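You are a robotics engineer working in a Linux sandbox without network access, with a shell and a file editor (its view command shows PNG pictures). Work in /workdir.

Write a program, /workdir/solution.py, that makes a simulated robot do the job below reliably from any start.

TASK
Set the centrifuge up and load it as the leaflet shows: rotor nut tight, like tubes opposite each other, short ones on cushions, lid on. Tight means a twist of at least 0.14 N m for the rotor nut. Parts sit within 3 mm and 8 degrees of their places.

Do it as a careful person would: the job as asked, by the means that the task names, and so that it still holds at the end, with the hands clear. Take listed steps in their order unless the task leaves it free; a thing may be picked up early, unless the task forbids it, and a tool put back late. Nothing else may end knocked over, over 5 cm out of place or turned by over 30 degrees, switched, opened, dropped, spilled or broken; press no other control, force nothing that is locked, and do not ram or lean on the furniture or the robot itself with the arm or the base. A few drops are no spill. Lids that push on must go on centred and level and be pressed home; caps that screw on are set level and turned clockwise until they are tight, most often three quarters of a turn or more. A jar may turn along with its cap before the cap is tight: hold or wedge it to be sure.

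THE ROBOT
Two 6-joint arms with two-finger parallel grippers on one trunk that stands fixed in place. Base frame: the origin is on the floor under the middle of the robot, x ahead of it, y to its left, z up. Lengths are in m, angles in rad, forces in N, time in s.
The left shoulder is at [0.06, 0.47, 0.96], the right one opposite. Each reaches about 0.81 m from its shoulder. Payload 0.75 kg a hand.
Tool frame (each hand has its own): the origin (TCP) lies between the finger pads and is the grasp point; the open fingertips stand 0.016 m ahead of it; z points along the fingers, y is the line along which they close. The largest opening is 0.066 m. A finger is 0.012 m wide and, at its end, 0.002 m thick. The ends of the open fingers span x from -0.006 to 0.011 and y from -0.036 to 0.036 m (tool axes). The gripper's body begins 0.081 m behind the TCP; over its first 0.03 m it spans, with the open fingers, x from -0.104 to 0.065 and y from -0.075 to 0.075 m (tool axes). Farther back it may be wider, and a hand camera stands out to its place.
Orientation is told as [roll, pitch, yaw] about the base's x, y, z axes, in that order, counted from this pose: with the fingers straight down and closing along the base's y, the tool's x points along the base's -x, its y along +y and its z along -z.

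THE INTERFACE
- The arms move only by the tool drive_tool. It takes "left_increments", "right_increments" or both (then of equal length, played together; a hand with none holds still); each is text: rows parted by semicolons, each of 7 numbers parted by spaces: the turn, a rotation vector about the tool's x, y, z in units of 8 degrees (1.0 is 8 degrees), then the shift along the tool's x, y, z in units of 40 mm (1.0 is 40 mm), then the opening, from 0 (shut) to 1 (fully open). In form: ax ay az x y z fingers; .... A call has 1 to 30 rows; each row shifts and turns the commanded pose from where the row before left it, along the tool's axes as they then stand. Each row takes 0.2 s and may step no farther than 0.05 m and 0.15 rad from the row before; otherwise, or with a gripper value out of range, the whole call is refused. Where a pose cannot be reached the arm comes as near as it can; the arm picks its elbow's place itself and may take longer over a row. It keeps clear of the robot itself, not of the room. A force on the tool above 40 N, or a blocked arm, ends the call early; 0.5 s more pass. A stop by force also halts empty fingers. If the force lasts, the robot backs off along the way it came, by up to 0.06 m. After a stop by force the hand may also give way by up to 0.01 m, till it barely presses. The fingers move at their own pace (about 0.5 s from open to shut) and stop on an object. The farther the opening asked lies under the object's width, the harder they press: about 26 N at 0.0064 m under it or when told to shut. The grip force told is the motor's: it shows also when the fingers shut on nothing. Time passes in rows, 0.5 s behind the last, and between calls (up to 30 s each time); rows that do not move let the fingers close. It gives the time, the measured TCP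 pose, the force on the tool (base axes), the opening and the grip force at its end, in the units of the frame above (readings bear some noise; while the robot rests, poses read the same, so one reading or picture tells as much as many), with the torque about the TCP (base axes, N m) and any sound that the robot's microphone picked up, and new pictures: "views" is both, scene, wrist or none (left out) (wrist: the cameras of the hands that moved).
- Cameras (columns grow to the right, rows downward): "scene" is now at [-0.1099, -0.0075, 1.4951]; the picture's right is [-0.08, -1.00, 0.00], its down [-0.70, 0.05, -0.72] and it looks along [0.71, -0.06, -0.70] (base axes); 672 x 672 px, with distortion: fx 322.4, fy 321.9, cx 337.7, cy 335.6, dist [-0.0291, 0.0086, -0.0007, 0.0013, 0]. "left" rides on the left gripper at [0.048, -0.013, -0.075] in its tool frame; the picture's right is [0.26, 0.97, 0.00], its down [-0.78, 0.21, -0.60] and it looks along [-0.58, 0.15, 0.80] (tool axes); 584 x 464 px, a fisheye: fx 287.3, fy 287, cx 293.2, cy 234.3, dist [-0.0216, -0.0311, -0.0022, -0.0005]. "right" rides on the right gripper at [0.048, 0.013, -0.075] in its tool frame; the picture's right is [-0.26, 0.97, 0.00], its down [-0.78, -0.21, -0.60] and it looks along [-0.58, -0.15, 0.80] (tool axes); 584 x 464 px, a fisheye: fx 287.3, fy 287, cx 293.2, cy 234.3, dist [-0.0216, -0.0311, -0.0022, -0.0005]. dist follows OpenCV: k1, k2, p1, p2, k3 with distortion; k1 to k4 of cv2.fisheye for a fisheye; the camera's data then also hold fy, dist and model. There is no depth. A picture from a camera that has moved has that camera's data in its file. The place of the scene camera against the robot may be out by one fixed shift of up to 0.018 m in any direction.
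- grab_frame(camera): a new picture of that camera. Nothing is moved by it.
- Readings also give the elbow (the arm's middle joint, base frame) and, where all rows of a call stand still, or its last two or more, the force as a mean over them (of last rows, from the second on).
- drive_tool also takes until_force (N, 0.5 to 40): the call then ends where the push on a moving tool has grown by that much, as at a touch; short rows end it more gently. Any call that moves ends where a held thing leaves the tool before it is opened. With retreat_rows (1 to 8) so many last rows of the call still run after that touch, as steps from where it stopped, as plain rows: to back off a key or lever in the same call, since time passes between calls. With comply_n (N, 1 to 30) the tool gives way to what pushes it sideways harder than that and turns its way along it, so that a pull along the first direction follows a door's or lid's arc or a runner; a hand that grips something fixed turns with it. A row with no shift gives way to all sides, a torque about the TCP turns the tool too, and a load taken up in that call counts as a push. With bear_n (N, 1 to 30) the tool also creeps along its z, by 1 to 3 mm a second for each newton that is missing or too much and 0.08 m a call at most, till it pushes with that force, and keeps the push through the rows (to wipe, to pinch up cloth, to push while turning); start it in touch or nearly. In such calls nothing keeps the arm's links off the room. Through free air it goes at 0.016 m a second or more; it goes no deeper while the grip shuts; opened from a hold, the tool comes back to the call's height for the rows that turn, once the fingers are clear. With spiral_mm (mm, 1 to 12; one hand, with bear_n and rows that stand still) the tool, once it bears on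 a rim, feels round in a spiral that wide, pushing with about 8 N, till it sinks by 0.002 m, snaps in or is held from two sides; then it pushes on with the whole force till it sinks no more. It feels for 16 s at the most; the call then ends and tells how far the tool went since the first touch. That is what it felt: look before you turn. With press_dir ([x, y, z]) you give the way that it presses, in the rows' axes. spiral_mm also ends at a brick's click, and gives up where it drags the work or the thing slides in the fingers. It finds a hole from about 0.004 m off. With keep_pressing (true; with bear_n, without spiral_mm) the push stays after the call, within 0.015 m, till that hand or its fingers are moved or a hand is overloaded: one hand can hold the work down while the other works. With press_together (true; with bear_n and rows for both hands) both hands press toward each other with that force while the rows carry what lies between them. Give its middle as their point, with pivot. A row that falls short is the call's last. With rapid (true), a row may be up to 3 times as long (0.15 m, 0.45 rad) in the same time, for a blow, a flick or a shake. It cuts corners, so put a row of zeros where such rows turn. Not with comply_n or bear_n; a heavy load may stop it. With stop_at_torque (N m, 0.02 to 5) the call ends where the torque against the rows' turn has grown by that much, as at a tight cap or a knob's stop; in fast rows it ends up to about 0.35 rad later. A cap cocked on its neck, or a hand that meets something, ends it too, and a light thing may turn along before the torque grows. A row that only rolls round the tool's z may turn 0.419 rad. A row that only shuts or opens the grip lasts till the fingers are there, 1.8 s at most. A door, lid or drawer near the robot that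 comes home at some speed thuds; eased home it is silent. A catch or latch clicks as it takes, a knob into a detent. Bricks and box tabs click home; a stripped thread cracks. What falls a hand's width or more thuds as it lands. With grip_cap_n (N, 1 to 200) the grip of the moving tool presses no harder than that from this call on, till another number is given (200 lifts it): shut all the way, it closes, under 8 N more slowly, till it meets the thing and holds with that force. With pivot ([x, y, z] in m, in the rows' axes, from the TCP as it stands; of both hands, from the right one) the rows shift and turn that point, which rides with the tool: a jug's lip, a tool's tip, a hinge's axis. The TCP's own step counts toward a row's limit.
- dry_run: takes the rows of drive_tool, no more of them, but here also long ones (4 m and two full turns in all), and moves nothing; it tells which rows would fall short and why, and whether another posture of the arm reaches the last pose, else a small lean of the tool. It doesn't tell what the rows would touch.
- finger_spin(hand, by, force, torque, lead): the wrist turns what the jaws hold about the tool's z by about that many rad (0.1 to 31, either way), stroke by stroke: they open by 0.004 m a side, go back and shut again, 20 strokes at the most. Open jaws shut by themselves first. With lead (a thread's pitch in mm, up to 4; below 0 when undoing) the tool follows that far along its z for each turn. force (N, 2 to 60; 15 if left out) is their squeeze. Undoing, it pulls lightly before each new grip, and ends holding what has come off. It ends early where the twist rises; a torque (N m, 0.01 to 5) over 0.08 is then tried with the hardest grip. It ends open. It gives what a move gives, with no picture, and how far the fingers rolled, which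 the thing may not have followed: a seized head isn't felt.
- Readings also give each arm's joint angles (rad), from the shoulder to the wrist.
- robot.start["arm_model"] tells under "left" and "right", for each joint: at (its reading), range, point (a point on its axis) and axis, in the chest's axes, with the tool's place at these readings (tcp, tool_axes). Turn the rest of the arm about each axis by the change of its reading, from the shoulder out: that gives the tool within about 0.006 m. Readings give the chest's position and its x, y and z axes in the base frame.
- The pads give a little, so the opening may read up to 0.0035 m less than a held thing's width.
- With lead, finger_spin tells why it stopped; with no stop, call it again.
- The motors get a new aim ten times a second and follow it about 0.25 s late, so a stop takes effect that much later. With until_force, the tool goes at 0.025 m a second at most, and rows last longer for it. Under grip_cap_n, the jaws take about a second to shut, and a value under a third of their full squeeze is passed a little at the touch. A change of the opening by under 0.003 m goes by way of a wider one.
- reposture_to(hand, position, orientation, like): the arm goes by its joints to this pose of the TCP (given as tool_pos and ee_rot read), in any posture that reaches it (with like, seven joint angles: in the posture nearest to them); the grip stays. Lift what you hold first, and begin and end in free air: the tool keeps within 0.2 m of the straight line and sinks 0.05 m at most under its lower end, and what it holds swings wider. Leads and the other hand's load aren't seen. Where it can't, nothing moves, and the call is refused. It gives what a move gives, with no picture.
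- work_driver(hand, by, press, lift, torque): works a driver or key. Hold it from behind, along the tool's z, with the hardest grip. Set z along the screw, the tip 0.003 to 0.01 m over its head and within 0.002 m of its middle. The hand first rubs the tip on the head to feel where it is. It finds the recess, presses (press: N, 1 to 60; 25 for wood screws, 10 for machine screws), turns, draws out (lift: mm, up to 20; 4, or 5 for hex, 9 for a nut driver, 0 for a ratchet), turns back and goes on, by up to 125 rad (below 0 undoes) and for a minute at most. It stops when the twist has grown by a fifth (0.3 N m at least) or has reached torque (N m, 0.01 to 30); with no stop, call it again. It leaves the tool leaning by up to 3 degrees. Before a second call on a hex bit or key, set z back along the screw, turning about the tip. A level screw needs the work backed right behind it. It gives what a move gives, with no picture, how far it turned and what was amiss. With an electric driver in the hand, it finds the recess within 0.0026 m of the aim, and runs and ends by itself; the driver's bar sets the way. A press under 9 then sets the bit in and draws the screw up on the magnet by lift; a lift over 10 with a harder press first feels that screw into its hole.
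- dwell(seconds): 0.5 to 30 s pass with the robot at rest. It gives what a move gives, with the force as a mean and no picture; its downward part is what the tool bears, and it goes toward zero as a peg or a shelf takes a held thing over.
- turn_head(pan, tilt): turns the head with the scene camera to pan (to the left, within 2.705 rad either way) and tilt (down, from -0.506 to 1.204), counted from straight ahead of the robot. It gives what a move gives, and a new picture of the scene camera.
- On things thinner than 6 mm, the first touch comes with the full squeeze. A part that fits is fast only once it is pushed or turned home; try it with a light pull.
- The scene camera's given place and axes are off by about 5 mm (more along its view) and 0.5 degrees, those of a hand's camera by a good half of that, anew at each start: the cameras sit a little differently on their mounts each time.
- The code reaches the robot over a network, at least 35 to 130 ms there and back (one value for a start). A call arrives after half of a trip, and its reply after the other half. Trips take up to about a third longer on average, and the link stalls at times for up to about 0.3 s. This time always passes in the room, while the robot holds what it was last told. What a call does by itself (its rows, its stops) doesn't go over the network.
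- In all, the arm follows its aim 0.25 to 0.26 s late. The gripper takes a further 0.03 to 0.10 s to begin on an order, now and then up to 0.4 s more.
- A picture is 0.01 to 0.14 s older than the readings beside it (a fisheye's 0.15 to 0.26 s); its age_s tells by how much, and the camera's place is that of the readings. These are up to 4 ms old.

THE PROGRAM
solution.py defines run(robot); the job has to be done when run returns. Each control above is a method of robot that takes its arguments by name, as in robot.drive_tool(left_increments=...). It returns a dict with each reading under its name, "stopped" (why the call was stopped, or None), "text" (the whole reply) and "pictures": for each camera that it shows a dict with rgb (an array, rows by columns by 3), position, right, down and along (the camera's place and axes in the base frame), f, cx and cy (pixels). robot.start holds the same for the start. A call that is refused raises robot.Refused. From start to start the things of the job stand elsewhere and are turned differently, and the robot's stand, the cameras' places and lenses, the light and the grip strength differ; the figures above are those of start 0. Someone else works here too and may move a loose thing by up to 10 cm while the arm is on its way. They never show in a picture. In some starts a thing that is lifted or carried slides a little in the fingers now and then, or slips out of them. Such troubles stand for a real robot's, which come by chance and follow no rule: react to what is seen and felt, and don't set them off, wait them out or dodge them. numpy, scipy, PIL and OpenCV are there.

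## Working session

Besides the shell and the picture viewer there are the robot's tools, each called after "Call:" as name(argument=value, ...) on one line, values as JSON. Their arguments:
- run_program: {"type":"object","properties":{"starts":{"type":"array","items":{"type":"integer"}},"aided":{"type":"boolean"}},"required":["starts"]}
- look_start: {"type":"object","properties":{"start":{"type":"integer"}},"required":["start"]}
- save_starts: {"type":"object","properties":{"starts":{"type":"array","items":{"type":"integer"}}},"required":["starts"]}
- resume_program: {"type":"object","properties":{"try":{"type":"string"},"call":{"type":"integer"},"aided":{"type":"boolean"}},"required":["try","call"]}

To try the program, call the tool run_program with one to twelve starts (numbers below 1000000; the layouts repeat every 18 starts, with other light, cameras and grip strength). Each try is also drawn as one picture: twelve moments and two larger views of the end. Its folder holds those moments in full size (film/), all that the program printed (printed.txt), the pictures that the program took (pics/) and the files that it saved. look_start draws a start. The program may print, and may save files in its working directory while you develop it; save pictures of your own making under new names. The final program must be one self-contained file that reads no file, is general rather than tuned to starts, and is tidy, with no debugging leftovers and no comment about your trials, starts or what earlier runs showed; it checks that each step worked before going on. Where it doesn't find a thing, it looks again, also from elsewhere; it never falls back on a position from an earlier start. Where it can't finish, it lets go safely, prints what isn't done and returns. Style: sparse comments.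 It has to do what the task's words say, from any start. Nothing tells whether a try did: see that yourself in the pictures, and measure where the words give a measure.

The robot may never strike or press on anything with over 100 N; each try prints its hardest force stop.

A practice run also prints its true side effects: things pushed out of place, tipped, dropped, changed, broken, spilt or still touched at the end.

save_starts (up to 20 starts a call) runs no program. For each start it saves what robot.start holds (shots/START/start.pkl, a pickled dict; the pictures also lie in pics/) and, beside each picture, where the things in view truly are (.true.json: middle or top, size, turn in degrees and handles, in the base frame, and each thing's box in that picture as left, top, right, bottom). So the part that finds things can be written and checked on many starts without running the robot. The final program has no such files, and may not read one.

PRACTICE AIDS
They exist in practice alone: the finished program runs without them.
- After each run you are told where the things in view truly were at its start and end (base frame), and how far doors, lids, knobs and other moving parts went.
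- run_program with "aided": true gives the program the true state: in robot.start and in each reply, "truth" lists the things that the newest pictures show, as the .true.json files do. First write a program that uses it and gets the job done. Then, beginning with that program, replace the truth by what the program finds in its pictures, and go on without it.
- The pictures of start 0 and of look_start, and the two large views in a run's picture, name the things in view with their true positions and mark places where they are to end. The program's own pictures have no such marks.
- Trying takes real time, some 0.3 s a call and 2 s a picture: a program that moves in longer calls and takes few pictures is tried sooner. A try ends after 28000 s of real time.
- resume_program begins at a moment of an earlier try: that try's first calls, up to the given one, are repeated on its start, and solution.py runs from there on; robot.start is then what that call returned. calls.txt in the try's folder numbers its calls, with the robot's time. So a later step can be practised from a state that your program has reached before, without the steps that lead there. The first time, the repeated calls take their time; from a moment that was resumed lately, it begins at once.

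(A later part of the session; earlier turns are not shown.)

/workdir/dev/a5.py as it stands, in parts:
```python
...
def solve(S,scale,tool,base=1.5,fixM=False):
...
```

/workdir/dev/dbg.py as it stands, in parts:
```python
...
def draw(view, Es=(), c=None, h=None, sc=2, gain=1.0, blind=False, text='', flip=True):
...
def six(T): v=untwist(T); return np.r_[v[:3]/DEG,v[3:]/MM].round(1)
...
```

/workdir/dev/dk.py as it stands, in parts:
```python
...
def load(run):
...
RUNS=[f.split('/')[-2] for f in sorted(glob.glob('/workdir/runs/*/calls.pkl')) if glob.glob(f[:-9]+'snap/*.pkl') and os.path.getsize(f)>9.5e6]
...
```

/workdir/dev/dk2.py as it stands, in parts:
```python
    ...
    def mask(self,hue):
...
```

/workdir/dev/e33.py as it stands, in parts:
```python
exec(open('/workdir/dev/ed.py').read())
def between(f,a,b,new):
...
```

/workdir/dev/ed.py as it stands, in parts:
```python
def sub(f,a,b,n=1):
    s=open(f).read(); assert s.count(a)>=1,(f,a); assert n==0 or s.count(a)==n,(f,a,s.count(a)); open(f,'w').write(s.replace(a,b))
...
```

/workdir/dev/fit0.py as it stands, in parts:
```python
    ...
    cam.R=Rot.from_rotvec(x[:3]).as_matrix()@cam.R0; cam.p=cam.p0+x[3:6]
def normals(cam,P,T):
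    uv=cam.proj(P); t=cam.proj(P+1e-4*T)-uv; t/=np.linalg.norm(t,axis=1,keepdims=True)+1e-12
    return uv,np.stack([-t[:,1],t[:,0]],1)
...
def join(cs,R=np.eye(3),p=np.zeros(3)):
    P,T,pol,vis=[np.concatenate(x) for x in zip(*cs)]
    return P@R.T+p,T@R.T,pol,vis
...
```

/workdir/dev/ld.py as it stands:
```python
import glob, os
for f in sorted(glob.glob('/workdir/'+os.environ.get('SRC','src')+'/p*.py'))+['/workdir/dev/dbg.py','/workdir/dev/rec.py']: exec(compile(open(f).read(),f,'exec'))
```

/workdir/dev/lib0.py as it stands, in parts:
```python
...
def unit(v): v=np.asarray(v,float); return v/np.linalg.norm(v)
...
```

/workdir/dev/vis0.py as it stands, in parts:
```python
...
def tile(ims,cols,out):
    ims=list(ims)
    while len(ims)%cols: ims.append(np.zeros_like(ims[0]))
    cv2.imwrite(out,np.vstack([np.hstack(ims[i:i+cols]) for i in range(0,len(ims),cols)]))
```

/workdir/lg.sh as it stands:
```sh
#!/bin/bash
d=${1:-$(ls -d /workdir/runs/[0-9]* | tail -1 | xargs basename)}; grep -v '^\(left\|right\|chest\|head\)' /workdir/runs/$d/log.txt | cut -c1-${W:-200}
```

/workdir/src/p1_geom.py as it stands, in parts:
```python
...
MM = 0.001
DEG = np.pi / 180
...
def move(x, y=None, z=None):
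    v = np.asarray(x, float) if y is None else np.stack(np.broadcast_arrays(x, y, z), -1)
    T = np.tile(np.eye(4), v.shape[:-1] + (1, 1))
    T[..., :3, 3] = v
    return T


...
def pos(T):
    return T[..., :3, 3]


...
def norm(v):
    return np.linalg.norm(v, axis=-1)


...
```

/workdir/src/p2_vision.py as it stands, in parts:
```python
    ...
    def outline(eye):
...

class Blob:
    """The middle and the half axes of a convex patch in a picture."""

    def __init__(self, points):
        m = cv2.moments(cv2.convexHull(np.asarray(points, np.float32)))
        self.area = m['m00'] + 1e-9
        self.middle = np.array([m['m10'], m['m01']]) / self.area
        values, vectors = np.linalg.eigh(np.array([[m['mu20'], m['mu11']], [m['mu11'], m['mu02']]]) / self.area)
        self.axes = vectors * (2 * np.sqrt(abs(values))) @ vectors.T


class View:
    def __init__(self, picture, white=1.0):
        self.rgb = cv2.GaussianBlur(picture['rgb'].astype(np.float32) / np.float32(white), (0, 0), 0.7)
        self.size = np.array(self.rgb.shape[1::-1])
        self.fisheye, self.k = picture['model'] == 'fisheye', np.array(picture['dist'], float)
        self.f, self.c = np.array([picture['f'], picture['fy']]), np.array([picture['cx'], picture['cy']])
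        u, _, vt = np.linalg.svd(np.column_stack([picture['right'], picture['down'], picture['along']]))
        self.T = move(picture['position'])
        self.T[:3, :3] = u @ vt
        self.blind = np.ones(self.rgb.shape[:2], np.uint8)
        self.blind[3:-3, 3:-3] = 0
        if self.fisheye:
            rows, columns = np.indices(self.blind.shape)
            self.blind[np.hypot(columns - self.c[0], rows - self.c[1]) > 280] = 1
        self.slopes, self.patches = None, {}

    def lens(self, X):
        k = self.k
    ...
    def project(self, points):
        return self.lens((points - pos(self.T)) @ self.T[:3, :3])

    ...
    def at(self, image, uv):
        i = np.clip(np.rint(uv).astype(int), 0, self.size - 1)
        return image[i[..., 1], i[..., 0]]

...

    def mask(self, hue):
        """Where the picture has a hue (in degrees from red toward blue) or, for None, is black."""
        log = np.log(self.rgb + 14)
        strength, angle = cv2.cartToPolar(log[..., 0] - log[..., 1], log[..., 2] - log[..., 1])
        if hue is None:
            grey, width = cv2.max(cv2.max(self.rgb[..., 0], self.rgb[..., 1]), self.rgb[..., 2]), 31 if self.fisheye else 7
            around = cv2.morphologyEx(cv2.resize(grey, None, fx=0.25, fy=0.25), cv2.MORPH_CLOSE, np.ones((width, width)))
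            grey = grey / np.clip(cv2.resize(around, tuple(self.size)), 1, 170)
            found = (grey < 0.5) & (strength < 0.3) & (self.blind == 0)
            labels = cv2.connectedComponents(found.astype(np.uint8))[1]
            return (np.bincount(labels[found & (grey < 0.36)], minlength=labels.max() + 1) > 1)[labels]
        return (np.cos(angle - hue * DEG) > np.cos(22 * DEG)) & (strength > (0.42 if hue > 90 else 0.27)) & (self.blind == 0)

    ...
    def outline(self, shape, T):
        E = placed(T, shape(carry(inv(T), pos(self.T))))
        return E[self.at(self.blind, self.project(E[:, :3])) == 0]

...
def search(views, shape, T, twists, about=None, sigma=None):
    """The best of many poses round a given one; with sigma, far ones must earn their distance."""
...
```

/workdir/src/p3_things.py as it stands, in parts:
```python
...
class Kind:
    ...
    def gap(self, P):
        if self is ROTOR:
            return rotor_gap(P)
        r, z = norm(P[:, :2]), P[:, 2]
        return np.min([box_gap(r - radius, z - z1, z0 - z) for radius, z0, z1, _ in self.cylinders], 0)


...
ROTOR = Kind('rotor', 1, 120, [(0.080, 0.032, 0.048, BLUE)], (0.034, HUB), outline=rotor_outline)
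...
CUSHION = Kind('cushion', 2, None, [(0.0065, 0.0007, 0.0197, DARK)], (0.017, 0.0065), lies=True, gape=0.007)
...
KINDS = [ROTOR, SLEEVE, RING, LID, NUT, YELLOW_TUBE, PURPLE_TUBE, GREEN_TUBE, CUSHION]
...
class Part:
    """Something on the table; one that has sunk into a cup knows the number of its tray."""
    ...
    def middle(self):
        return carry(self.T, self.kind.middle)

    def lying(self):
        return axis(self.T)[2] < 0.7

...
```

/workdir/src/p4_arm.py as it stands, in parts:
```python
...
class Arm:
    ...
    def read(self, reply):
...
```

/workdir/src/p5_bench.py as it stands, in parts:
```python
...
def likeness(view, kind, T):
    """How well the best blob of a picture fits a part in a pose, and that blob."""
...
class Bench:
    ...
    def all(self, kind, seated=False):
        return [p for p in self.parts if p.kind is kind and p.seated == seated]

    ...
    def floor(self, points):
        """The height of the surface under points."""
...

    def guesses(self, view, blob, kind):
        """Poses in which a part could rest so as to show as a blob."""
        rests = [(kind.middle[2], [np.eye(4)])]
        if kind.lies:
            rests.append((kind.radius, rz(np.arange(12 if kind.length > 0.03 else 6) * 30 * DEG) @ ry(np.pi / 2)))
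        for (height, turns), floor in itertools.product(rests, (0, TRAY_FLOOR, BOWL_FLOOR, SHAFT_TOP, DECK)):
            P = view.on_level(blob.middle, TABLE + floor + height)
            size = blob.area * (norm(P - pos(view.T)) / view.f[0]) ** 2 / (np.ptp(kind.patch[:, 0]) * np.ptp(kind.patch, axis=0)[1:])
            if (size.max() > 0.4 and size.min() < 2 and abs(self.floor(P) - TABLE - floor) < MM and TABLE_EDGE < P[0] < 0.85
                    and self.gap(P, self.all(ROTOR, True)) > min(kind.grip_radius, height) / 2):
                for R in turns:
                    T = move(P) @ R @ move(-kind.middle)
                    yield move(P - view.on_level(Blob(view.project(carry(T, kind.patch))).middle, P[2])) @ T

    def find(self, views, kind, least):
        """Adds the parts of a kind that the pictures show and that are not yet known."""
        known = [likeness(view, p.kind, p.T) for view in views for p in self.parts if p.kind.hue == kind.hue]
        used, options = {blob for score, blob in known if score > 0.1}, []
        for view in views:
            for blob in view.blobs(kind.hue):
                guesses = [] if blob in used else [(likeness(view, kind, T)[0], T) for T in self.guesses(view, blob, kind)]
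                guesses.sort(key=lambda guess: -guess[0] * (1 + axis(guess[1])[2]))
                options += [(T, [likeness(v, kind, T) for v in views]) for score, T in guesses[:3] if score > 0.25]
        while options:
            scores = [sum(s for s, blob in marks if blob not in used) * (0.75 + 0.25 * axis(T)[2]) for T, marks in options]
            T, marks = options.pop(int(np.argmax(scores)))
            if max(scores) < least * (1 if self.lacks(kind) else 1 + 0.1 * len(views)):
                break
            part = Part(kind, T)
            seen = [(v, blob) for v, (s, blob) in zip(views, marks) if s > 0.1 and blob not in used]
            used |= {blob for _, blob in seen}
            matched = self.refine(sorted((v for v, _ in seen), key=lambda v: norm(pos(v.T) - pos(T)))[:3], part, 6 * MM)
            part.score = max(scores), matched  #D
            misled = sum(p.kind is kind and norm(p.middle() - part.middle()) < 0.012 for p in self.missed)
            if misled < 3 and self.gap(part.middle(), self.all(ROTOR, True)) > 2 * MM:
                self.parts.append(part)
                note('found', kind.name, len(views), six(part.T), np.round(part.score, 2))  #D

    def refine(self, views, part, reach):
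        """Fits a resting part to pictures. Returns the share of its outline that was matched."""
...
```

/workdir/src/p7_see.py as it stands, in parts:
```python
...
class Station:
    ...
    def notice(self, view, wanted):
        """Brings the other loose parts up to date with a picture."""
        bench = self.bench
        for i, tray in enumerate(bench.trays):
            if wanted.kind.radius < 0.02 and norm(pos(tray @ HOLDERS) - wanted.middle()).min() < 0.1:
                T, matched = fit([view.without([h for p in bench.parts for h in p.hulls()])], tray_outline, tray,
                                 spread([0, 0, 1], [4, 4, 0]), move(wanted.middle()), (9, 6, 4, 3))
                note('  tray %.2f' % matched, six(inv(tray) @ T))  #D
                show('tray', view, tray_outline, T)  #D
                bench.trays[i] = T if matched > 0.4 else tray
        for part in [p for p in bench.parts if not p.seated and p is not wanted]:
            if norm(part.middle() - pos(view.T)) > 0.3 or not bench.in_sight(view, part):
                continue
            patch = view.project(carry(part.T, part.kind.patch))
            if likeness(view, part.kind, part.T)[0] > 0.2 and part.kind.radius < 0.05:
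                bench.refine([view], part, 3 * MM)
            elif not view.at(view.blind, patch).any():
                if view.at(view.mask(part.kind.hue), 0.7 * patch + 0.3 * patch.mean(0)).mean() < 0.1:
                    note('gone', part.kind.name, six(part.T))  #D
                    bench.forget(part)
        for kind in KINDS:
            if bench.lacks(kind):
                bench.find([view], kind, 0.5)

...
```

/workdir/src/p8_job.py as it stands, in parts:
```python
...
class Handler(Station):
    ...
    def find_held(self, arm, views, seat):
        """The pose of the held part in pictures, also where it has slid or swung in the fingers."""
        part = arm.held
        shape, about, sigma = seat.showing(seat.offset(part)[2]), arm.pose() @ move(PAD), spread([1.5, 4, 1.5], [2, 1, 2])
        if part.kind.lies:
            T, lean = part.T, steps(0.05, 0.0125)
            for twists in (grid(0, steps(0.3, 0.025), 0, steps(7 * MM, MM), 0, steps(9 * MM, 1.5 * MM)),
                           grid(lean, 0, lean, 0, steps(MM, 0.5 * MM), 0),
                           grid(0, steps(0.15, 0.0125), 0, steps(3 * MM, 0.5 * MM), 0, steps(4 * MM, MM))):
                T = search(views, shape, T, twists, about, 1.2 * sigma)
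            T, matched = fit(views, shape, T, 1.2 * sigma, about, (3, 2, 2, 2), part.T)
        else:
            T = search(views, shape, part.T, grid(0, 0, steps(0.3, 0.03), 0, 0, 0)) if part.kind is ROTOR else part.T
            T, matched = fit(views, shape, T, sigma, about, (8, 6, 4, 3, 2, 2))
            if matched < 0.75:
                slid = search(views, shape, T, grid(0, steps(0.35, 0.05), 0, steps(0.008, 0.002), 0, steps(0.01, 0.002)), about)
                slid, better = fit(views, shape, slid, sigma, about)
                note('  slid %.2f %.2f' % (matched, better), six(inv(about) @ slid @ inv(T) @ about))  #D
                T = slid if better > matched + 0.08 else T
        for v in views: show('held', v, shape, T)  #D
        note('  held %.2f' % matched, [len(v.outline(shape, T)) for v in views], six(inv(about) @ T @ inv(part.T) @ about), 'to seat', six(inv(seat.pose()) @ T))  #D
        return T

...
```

```bash
cd /workdir; ./lg.sh 033_start80 | sed -n 505,563p | grep -v settle | cut -c1-170; ./lg.sh 033_start98 | sed -n 546,588p | grep -v settle | cut -c1-170
```

```text
527 1550   anchor land left 0.99 139 [ 0.4 -0.6 -0.3  2.   1.3  0.2]
527 1550   anchor land right 0.96 140 [ 0.1 -0.  -0.1  0.2  1.   0.2]
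527 1550   collar 0.00
527 1550 snapshot 1551
527 1553 tip out [61.3 42.7 10.1  9.3]
529 1563   tray 0.92 [-0.1  0.3 -0.5 -0.7  1.9  0.3] [  0.3   0.2  -0.3 439.  253.1 738.1]
531 1567   tray 0.77 [-0.2  0.4 -0.3 -0.1  0.6  1.1] [  0.1   0.6  -0.6 438.9 253.7 739.1]
536 1572   cup grip 25.8 [-0.1 -0.3  0.  -1.   0.6 -0.7] [ 67.1 162.   -2.9 129.9  18.1  31.8] [ 0.36  0.87  1.19  0.04  1.05 -0.43]
539 1583   leave [  0.1   0.1   0.1 438.1 370.5 737.2] [-1.4  0.7 -0.3] 25.5
543 1591   tray 0.95 [  0.3   0.2   7.    4.8 -16.2  -1.1] [  0.3   0.2   7.1 443.  354.3 738.9]
545 1597   tray 0.94 [ 0.   0.   0.1  0.7 -0.4 -0.8] [  0.3   0.3   7.2 443.7 354.  738. ]
547 1601   tray 0.84 [ 0.1  0.5 -0.2 -0.7  0.2  1.4] [  0.3   0.8   7.  443.1 354.  739.4]
552 1607   cup grip 25.6 [ 0.   0.1  0.1 -0.2 -0.4 -0.1] [ 68.9 166.3  -0.  130.6  17.4  31.5] [ 0.16  0.83  1.27 -0.01  1.08 -0.47]
554 1612   leave [ -0.2  -0.2   0.6 439.6 368.7 737.5] [-0.5 -0.6 -1.1] 25.5
558 1620   tray 0.97 [  0.2   0.2   6.5   3.4 -13.3  -1.5] [  0.2   0.2   7.1 443.2 355.4 738.5]
560 1626   tray 0.88 [-0.1  0.1  0.1  0.5 -0.9 -0.5] [  0.1   0.2   7.2 443.8 354.5 737.9]
562 1630   tray 0.75 [ 0.1  0.3 -0.1 -0.2  0.4  0.8] [  0.1   0.5   7.2 443.6 354.9 738.8]
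567 1636   cup grip 25.6 [ 0.1 -0.2 -0.2  0.5  0.5 -1.1] [ 68.9 166.3  -0.  130.6  17.4  31.5] [ 0.16  0.83  1.27 -0.01  1.08 -0.48]
570 1642   leave [  0.2   0.4   0.5 437.5 371.3 737.3] [-3.6  0.2 -2.4] 25.4
574 1650   tray 0.96 [  0.2   0.3   6.9   4.  -14.7  -1.4] [  0.2   0.3   7.4 441.6 356.6 738.6]
576 1658   tray 0.93 [-0.  -0.   0.2  0.8 -1.7 -0.4] [  0.2   0.3   7.6 442.6 355.  738.1]
578 1663   tray 0.89 [ 0.3  0.6 -0.1 -0.3  0.6  1.7] [  0.5   0.9   7.5 442.3 355.6 739.9]
583 1670   cup grip 25.5 [ 0.1  0.2 -0.   0.   0.5 -0.5] [ 68.9 166.3  -0.  130.6  17.4  31.5] [ 0.16  0.82  1.28 -0.02  1.08 -0.47]
585 1676   leave [  0.    0.2   1.  438.8 369.1 738.2] [-1.9 -0.5 -0.8] 25.5
589 1685   tray 0.97 [  0.2   0.2   6.4   2.9 -12.8  -1.4] [  0.2   0.2   7.4 441.8 356.4 738.6]
591 1693   tray 0.92 [-0.   0.1  0.1  0.6 -1.  -0.3] [  0.1   0.3   7.5 442.5 355.4 738.3]
593 1698   tray 0.84 [ 0.4  0.5 -0.  -0.1  0.   1.4] [  0.4   0.8   7.5 442.4 355.4 739.7]
598 1705   cup grip 25.8 [-0.   0.2  0.   0.1  0.2 -0.6] [ 67.1 162.   -2.9 129.9  18.1  31.8] [ 0.14  0.77  1.38  0.04  0.95 -0.52]
601 1716   leave [  0.1   0.3  -0.  438.7 252.5 738.8] [-3.4  1.3 -2.8] 25.5
605 1727   tray 0.95 [ 0.1  0.1 -4.6 -1.4 11.7 -1.7] [  0.1   0.1  -4.6 437.3 264.2 738.3]
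605 1727 TROUBLE too many tries
597 1770   leave [  0.    0.    0.1 442.9 374.4 738.8] [ 1.4 -1.  -0.1] 25.5
601 1782   tray 0.89 [ 0.1 -0.3 -1.  -1.6  1.7 -2.4] [  0.1  -0.3  -0.9 441.3 376.1 737.6]
603 1792   tray 0.89 [ 0.6 -0.   0.3 -0.5  0.6 -2.1] [  0.8  -0.3  -0.6 440.9 376.8 735.5]
605 1797   tray 0.75 [-0.4  0.4 -0.1  0.3 -0.1  1.4] [  0.4   0.1  -0.7 441.1 376.6 736.9]
609 1803   cup grip 25.3 [-0.1 -0.1 -0.2  0.4  0.1 -0.1] [ 67.1 162.   -2.9 129.9  18.1  31.8] [ 0.13  0.78  1.37  0.05  0.96 -0.68]
611 1812   leave [  0.5   0.6  -0.1 436.9 252.5 738.5] [-4.2  0.2 -3.4] 24.4
615 1821   tray 0.89 [  0.1   0.  -16.9  -2.   39.8  -1.3] [  0.1   0.  -17.  435.  292.3 738.7]
617 1830   tray 0.88 [ 0.6 -0.4  0.1  0.2 -0.3 -2.8] [  0.7  -0.4 -16.9 435.2 292.  735.9]
619 1835   tray 0.80 [-0.1  0.5  0.   0.2 -0.6  1.4] [  0.7   0.1 -16.8 435.2 291.3 737.3]
623 1841   cup grip 25.8 [-0.1 -0.1  0.2 -0.4 -0.2 -1.1] [ 67.1 162.   -2.9 129.9  18.1  31.8] [ 0.35  0.87  1.2   0.04  1.04 -0.72]
625 1848   leave [  0.1  -0.   -0.3 439.8 251.2 739.3] [ 0.2 -0.6 -2.4] 24.2
629 1858   tray 0.93 [  0.1   0.  -16.8  -2.5  39.3  -1.4] [  0.1   0.  -17.1 437.5 290.5 738.6]
631 1867   tray 0.94 [-0.1  0.   0.1 -0.3 -0.6 -0.7] [  0.1   0.1 -16.9 437.  290.  737.9]
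633 1872   tray 0.88 [ 0.1  0.4 -0.2 -0.1  0.2  1.5] [  0.3   0.5 -17.2 437.  290.2 739.4]
640 1880   cup grip 25.4 [-0.  -0.3  0.2 -1.2  0.  -0.1] [ 67.1 162.   -2.9 129.9  18.1  31.8] [ 0.35  0.87  1.18  0.05  1.06 -0.73]
642 1888   leave [  0.4   0.2  -0.7 437.  253.4 738.3] [ 0.6 -0.8  0.8] 24.2
646 1898   tray 0.94 [  0.2   0.  -16.2  -0.6  37.3  -1. ] [  0.2   0.  -17.  436.9 290.6 739. ]
648 1906   tray 0.90 [-0.1  0.1  0.1 -0.2 -0.3 -0.8] [  0.1   0.2 -16.9 436.6 290.4 738.2]
650 1911   tray 0.77 [ 0.2  0.4 -0.1 -0.2 -0.4  1.1] [  0.3   0.5 -17.  436.3 290.1 739.3]
655 1918   cup grip 25.5 [ 0.1 -0.1 -0.1 -0.5 -0.5 -1.2] [ 67.1 162.   -2.9 129.9  18.1  31.8] [ 0.35  0.87  1.18  0.05  1.06 -0.73]
657 1926   leave [  0.4   0.3  -0.7 437.5 252.6 737.3] [-3.8  1.3 -3.7] 24.5
661 1936   tray 0.90 [  0.1   0.1 -16.3  -1.3  38.   -1.2] [  0.1   0.1 -17.  436.6 290.6 738.8]
661 1936 TROUBLE too many tries
```

```bash
cd /workdir; cat > dev/dk3.py <<'E'
exec(open('/workdir/dev/dk.py').read())
ims=[]
for run,P in (('021_start12',[0.517,0.195,0.754]),('033_start82',[0.561,0.216,0.754])):
    job,views,R=load(run); P=np.array(P)
    vs=sorted([v for v in views if v.side!='scene' and not v.at(v.blind,v.project(P))],key=lambda v:norm(pos(v.T)-P))[:5]
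    for thr in (None,0.42):
      for v in vs:
        grey=v.rgb.max(2); around = cv2.morphologyEx(cv2.resize(grey, None, fx=0.25, fy=0.25), cv2.MORPH_CLOSE, np.ones((31,31)))
        g=grey/np.clip(cv2.resize(around,tuple(v.size)),1,np.percentile(grey[v.blind==0],75))
        w=copy.copy(v); w.blind=(v.mask(None) if thr is None else (g<thr)).astype(np.uint8)
        ims.append(draw(w,c=v.project(P).astype(int),h=60,sc=2.6,blind=True,text='%d %s p75=%d'%(v.n,thr,np.percentile(grey[v.blind==0],75))))
tile(ims,5)
E
python3 dev/dk3.py
```

```text
(no output)
```

View /workdir/v/a.png

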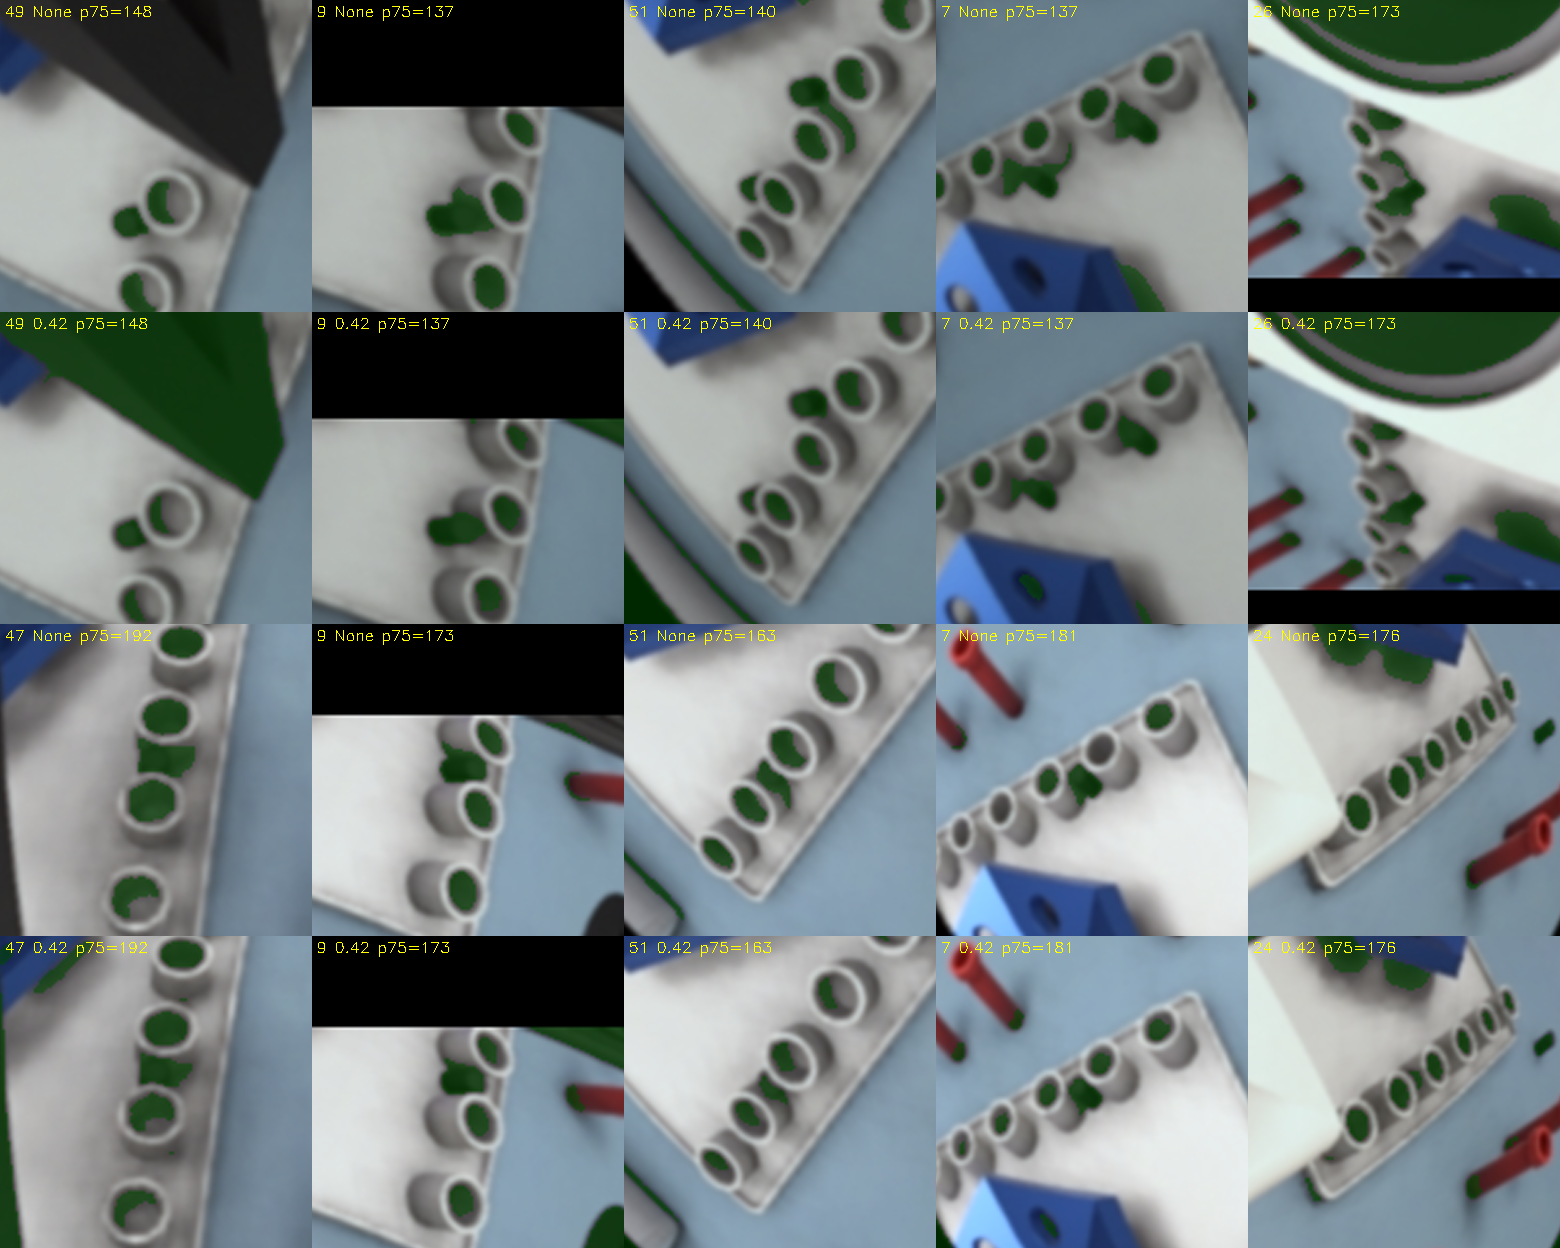

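```bash
cd /workdir; cat dev/ed.py; cat > dev/e34.py <<'E'
exec(open('/workdir/dev/ed.py').read())
def between(f,a,b,new):
    s=open(f).read(); i=s.index(a); j=s.index(b,i); open(f,'w').write(s[:i]+new+s[j:])
between(p2,"    def mask(self, hue):","    def normals",'''    def mask(self, hue, shade=0.5):
        """Where the picture has a hue (in degrees from red toward blue) or, for None, is darker than a shade of grey."""
        log = np.log(self.rgb + 14)
        strength, angle = cv2.cartToPolar(log[..., 0] - log[..., 1], log[..., 2] - log[..., 1])
        if hue is None:
            grey, width = cv2.max(cv2.max(self.rgb[..., 0], self.rgb[..., 1]), self.rgb[..., 2]), 31 if self.fisheye else 7
            around = cv2.morphologyEx(cv2.resize(grey, None, fx=0.25, fy=0.25), cv2.MORPH_CLOSE, np.ones((width, width)))
            grey = grey / np.clip(cv2.resize(around, tuple(self.size)), 1, self.exposure)
            found = (grey < shade) & (strength < 0.3) & (self.blind == 0)
            labels = cv2.connectedComponents(found.astype(np.uint8))[1]
            return (np.bincount(labels[found & (grey < 0.82 * shade)], minlength=labels.max() + 1) > 1)[labels]
        return (np.cos(angle - hue * DEG) > np.cos(22 * DEG)) & (strength > (0.42 if hue > 90 else 0.27)) & (self.blind == 0)

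    def blobs(self, hue):
        if hue not in self.patches:
            masks = [self.mask(hue, shade) for shade in SHADES] if hue is None else [self.mask(hue)]
            contours = [c for mask in masks for c in cv2.findContours(mask.astype(np.uint8), cv2.RETR_LIST, cv2.CHAIN_APPROX_SIMPLE)[0]]
            self.patches[hue] = [Blob((c + [[0.4, 0], [-0.4, 0], [0, 0.4], [0, -0.4]]).reshape(-1, 2))
                                 for c in contours if cv2.contourArea(c, True) < -5]
        return self.patches[hue]

    def within(self, blob, hue):
        """The blobs whose middles lie in a blob."""
        return {b for b in self.blobs(hue) if norm(np.linalg.solve(blob.axes, b.middle - blob.middle)) < 1}

''')
sub(p2,"class Blob:","SHADES = 0.36, 0.45, 0.57\n\n\nclass Blob:")
sub(p2,"        self.slopes, self.patches = None, {}\n\n    def lens","        self.exposure = np.percentile(self.rgb[::4, ::4].max(2)[self.blind[::4, ::4] == 0], 80)\n        self.slopes, self.patches = None, {}\n\n    def lens")
sub(p5,'''                    and self.gap(P, self.all(ROTOR, True)) > min(kind.grip_radius, height) / 2):
''','''                    and self.in_the_open(P, pos(view.T), min(kind.grip_radius, height) / 2)):
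''')
sub(p5,'''    def guesses(self, view, blob, kind):''','''    def in_the_open(self, point, eye, room):
        gaps = self.gap(point + np.linspace(0, 0.04, 9)[:, None] * unit(eye - point), self.all(ROTOR, True))
        return gaps[0] > room and gaps.min() > -2 * MM

    def guesses(self, view, blob, kind):''')
sub(p5,'''        known = [likeness(view, p.kind, p.T) for view in views for p in self.parts if p.kind.hue == kind.hue]
        used, options = {blob for score, blob in known if score > 0.1}, []
''','''        known = [(view, *likeness(view, p.kind, p.T)) for view in views for p in self.parts if p.kind.hue == kind.hue]
        used, options = {b for view, score, blob in known if score > 0.1 for b in view.within(blob, kind.hue)}, []
''')
sub(p5,"used |= {blob for _, blob in seen}","used |= {b for view, blob in seen for b in view.within(blob, kind.hue)}")
sub(p7,"view.at(view.mask(part.kind.hue), 0.7","view.at(view.mask(part.kind.hue, SHADES[-1]), 0.7")
E
python3 dev/e34.py; cat > dev/dk2.py <<'E'
exec(open('/workdir/dev/dk.py').read())
for run in RUNS[int(sys.argv[1])::2]:
    if run in('028_start6',): continue
    job,views,R=load(run)
    b=job.bench; b.missed=[]; old=b.parts; b.parts=[]; t=time.time()
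    for k in KINDS: b.find(views,k,0.6)
    odd=[(p.kind.name,p.middle().round(3).tolist(),np.round(p.score,2).tolist()) for p in b.parts if p.kind.hue is not None and not any(q.kind is p.kind and norm(q.middle()-p.middle())<0.008 for q in old)]
    print(run,'%d/%d %.0fs'%(len(b.parts),len(old),time.time()-t),' | '.join('%s%s %d,%d %.1f %.2f'%(p.kind.name[:3],'L'*int(p.lying()),*pos(p.T)[:2]/MM,*p.score) for p in b.parts if p.kind.hue is None),odd,flush=True)
E
python3 dev/dk2.py 0 > /tmp/a0.txt 2>&1 & python3 dev/dk2.py 1 > /tmp/a1.txt 2>&1; wait; cat /tmp/a0.txt /tmp/a1.txt | cut -c1-260
```

```text
def sub(f,a,b,n=1):
    s=open(f).read(); assert s.count(a)>=1,(f,a); assert n==0 or s.count(a)==n,(f,a,s.count(a)); open(f,'w').write(s.replace(a,b))
p1,p2,p3,p4,p5,p6,p7,p8,p9=['/workdir/src/'+x+'.py' for x in 'p1_geom p2_vision p3_things p4_arm p5_bench p6_plan p7_see p8_job p9_job'.split()]
010_start2 18/18 10s lid 419,-212 6.1 0.77 | rot 454,275 6.2 1.00 | cus 592,452 5.6 0.94 | cus 302,312 2.9 0.92 []
021_start1 18/18 11s lid 417,-414 10.0 0.68 | rot 451,360 3.6 0.88 | cus 295,57 6.7 0.84 | cus 269,247 2.0 0.95 []
021_start12 18/18 9s lid 412,-319 8.0 0.70 | rot 649,162 6.9 0.79 | cus 513,233 4.2 0.64 | cusL 513,159 3.1 0.80 []
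021_start15 18/18 11s lid 387,-306 4.1 0.65 | rot 284,322 3.6 0.88 | cus 657,348 7.8 0.96 | cus 313,161 2.8 1.00 []
021_start17 18/18 10s lid 411,-215 6.7 0.68 | rot 657,63 7.1 0.97 | cus 476,281 7.2 0.94 | cus 256,262 5.7 0.99 []
021_start4 18/18 11s lid 414,-209 6.8 0.64 | rot 302,244 4.8 0.89 | cus 467,220 5.0 0.85 | cus 291,425 2.6 0.94 []
025_start4 18/18 10s lid 414,-209 6.5 0.65 | rot 302,244 4.6 0.79 | cus 465,219 5.2 0.69 | cus 291,423 2.7 0.94 []
031_start71 18/18 8s lid 412,-215 4.8 0.63 | rot 659,63 6.7 0.83 | cus 477,280 6.3 0.96 | cus 256,262 5.2 0.90 []
033_start74 19/17 8s lid 419,-210 7.0 0.81 | lid 428,35 2.3 0.21 | rot 454,275 7.8 0.85 | cus 591,454 7.6 1.00 | cus 302,312 3.6 0.85 []
033_start88 18/18 8s lid 423,-337 8.5 0.61 | rot 663,233 4.7 0.81 | cus 562,454 6.4 0.91 | cus 516,425 5.2 0.94 []
010_start7 19/18 10s lid 414,-262 6.6 0.65 | lid 460,-9 2.1 0.25 | rot 616,224 6.7 0.90 | cus 630,297 7.7 0.94 | cus 644,379 7.0 1.00 []
021_start11 18/18 10s lid 410,-212 6.0 0.67 | rot 311,296 4.2 0.86 | cus 282,255 3.6 0.97 | cus 302,376 3.1 0.76 []
021_start13 18/18 10s lid 410,-316 9.1 0.78 | rot 261,302 3.2 0.72 | cus 614,91 9.3 0.95 | cus 441,417 3.1 0.72 []
021_start16 18/18 10s lid 422,-338 9.9 0.73 | rot 663,232 6.1 0.94 | cus 561,454 5.4 1.00 | cus 516,425 3.9 0.98 []
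021_start2 18/18 10s lid 420,-212 6.9 0.70 | rot 455,275 8.2 0.98 | cus 592,453 6.6 0.99 | cus 303,311 2.9 0.87 []
021_start9 19/18 10s lid 419,-411 12.0 0.61 | lid 425,-172 2.2 0.26 | rot 608,-122 4.8 0.94 | cus 435,57 9.5 0.94 | cus 457,334 2.2 0.60 []
025_start6 18/18 10s lid 410,-199 7.0 0.74 | rot 370,258 7.3 0.89 | cus 428,554 4.2 0.70 | cus 307,268 4.2 0.95 []
030_start37 18/18 8s lid 417,-416 8.6 0.72 | rot 451,359 2.8 0.88 | cus 294,56 7.3 0.95 | cus 269,247 2.3 0.91 []
032_start70 18/18 8s lid 421,-338 7.4 0.73 | rot 662,231 4.6 0.92 | cus 561,453 5.1 0.88 | cus 515,423 4.5 0.89 []
033_start82 18/18 8s lid 415,-312 9.2 0.77 | rot 319,319 3.5 0.85 | cus 609,421 4.4 0.75 | cus 560,220 2.9 0.78 []
```

```bash
cd /workdir; cat > dev/dk3.py <<'E'
exec(open('/workdir/dev/dk.py').read())
ims=[]
job,views,R=load('021_start12'); b=job.bench; b.missed=[]; b.parts=[p for p in b.parts if p.kind is not CUSHION]; b.find(views,CUSHION,0.6)
L=[p for p in b.all(CUSHION) if p.lying()][0]; P=L.middle(); print(P)
S=Part(CUSHION,move(*P[:2],b.floor(P)))
vs=sorted([v for v in views if not v.at(v.blind,v.project(P))],key=lambda v:norm(pos(v.T)-P))
for n in (3,5):
    S2=Part(CUSHION,S.T); print(n,b.refine(vs[:n],S2,6*MM),six(S2.T)); L2=Part(CUSHION,L.T); print(n,b.refine(vs[:n],L2,6*MM),six(L2.T))
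for v in vs[:10]:
    print(v.n,v.side,'%.2f %.2f'%(likeness(v,CUSHION,S2.T)[0],likeness(v,CUSHION,L.T)[0]))
    w=copy.copy(v); w.blind=v.mask(None,0.36).astype(np.uint8)
    ims.append(draw(v,[v.outline(CUSHION.outline,S2.T),v.outline(CUSHION.outline,L.T)],c=v.project(P).astype(int),h=30,sc=5,gain=1.6,text=str(v.n)))
tile(ims,5)
E
python3 dev/dk3.py
```

```text
[0.52 0.16 0.75]
3 0.6018518518518519 [ -1.2  -2.3   0.8 519.  162.2 744. ]
3 0.5102040816326531 [-25.1  87.4  25.1 513.8 159.2 749.8]
5 0.5555555555555556 [ -2.5  -1.9   0.4 517.2 161.8 746.3]
5 0.5294117647058824 [-23.9  87.7  23.9 513.2 159.7 750.4]
9 left 0.88 0.86
49 left 0.26 0.02
55 left 0.57 0.48
51 left 0.02 0.10
7 left 0.93 0.98
36 right 0.00 0.44
26 right 0.00 0.11
34 right 0.00 0.00
30 right 0.00 0.00
22 right 0.16 0.74
```

View /workdir/v/a.png

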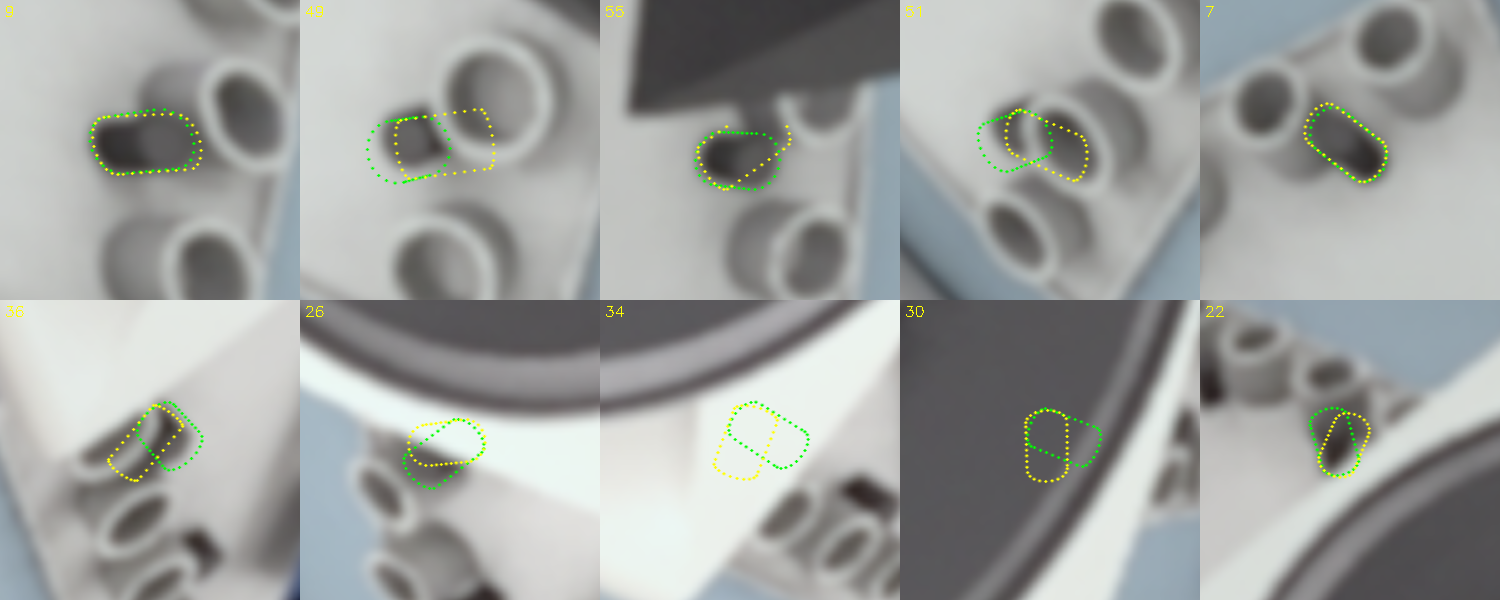

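```bash
cd /workdir; ls runs | grep -c "^0\(29\|3\)"; for f in $(grep -l "slipped" runs/*/log.txt); do echo == $f; grep -B4 -A4 "TROUBLE.*slipped" $f | grep -v '^\(left\|right\|chest\|head\)' | cut -c1-190; done
```

```text
43
== runs/029_start24/log.txt
656 1960    lower [-0.2  0.   0.  -1.7  0.7 57.4] [ 0.9 -2.3  1.8] 0
657 1962    lower [-0.5 -0.2 -0.1 -0.4 -0.8 55.4] [ 0.3 -0.5  3.8] 3
658 1965    lower [-0.7 -0.2 -0.3  0.8 -2.3 54.9] [ 3.8 -0.7  7.2] 7
660 2033 TEXT left stopped in row 1 (left hand): the held thing left the tool; the commanded pose is now the measured one ['the left tool went since the first touch: [-0.0144, -0.0046, -0.01
662 2034 TROUBLE the sleeve slipped out of the fingers
680 2074 hunted sleeve 9 [-103.8   49.1   91.9  436.2   20.4  842.8] (np.float64(1.1891773793437894), np.float64(0.37142857142857144))
680 2081 options sleeve [0.44 0.02 0.84] [(np.float64(31.9), 'l', 'sleeve', [0.356, 0.031, 0.778]), (np.float64(34.9), 'l', 'sleeve', [0.35, 0.38, 0.744]), (inf, None, 'sleeve', None)]
682 2092 far sleeve left 0.45 0.56 92 [-115.6   47.9   88.8  434.3   25.8  847.9] [-1.9  5.3  5.1]
682 2093   grip 7.1 [147.4  -0.  103.2 -52.3   0.   36. ] [ 0.87  0.43  1.87 -0.17  0.22  0.39]
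== runs/031_start58/log.txt
103  440    settle [ 0.   0.2  0.1  0.1 -0.3  0. ] [ 1.4 -0.7  2.4]
104  441   shut 34.7 [ 0.1 -0.  -0.1  0.1  0.1 -0.4]
105  445 place rotor 0.1 [ 0.81  0.71  0.99  0.01  1.36 -0.17]
106  449 TEXT left stopped in row 10 (left hand): the held thing left the tool; the commanded pose is now the measured one ['heard: thud', 'stopped in row 10 (left hand): the held thing left
108  451 TROUBLE the rotor slipped out of the fingers
110  456 hunted rotor 1 [  0.   -0.4  -8.6 466.1 323.  744.4] (np.float64(0.9373701154217995), np.float64(0.8872727272727273))
110  456 options rotor [0.47 0.32 0.74] [(np.float64(0.1), 'l', 'rotor', [0.439, 0.071, 0.792])]
112  463 far rotor left 0.87 0.91 278 [ -0.1   0.   -8.5 466.  322.4 744.2] [-0.1 -0.5 -0.1]
112  464   grip 0.1 [ -45.3 -169.2    2.     6.7    0.    45.4] [ 0.34  0.52  1.8   0.04  0.74 -0.35]
== runs/033_start82/log.txt
122  398    lower [-0.2 -0.6] [-1.1 -0.8 30.3] [ 6.  -8.6 -0.5] 2
123  400    lower [-0.5 -0.5] [-1.  -1.3 30.3] [ 0.2 -0.5  2. ] 5
124  401     up [-0.8 -2.1 34.8] [1.5 0. ]
125  402 TEXT left stopped (left hand): the held thing left the tool; the commanded pose is now the measured one ['stopped (left hand): the held thing left the tool; the commanded pose is no
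127  404 TROUBLE the rotor slipped out of the fingers
191  584 STOPPED Traceback (most recent call last):
  File "solution.py", line 2316, in run
    stage()
    ~~~~~^^
== runs/033_start85/log.txt
895 2638    settle [ 0.1 -0.  -0.  -1.1  1.   0.1] [-4.1 -0.6  1.1]
896 2639    settle [-0.  -0.2 -0.  -0.3 -0.1 -1.2] [ 3.8  1.6 -2. ]
897 2641   shut 30.7 [0.1 0.2 0.1 0.1 0.9 1.3]
898 2644 TEXT right stopped in row 9 (right hand): the held thing left the tool; the commanded pose is now the measured one ['stops so far: 1', 'stopped in row 9 (right hand): the held thing
900 2646 TROUBLE the lid slipped out of the fingers
902 2651 found lid 1 [   0.7    0.4   -0.   410.5 -319.1  742. ] [0.99 0.76]
902 2652 options lid [ 0.41 -0.32  0.74] [(np.float64(0.1), 'r', 'lid', [0.441, -0.057, 0.833])]
904 2659 far lid right 0.75 0.99 158 [   0.1    0.4   -0.1  411.3 -319.4  742.5] [ 0.8 -0.3  0.5]
904 2659   grip 0.1 [  22.2 -168.6   -1.9   13.1    0.    64.7] [0.41 0.31 2.09 0.   0.54 0.12]
```

```bash
cd /workdir; python3 - <<'E'
import glob,re,collections,numpy as np
D=collections.defaultdict(list)
for f in glob.glob('runs/03[1-3]*/log.txt'):
    k=None
    for l in open(f):
        m=re.search(r' place (\D+) [\d.]+ ',l)
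        if m:k=m[1]
        m=re.search(r'after ([\d.]+)',l)
        if m:D[k].append(float(m[1]))
for k,v in D.items(): print(k,len(v),np.percentile(v,[0,5,25,50]).round(2))
E
grep -h "  slid" runs/03[1-3]*/log.txt | awk '$5>$4+0.08' | cut -c1-120
```

```text
damper ring 26 [0.54 0.56 0.61 0.66]
rotor 25 [0.78 0.81 0.83 0.85]
rotor nut 24 [0.79 0.8  0.83 0.86]
sleeve 144 [0.78 0.85 0.91 0.94]
green tube 47 [0.69 0.73 0.81 0.87]
yellow tube 47 [0.59 0.65 0.72 0.81]
purple tube 47 [0.47 0.58 0.65 0.69]
lid 47 [0.5  0.57 0.6  0.63]
167  582   slid 0.28 0.78 [ 0.1  3.5 -0.1 -3.4  0.7 -5.2]
119  460   slid 0.17 0.89 [ 0.8 -1.8  1.2  1.6  0.9 11.4]
107  406   slid 0.16 0.89 [-5.1  2.4 -3.3  2.5  1.6  7.2]
109  375   slid 0.14 0.33 [ 0.8  0.1  0.6  3.7  0.8 10.7]
257  694   slid 0.21 0.94 [  3.1 -14.4  -0.    1.1   0.    2.9]
```

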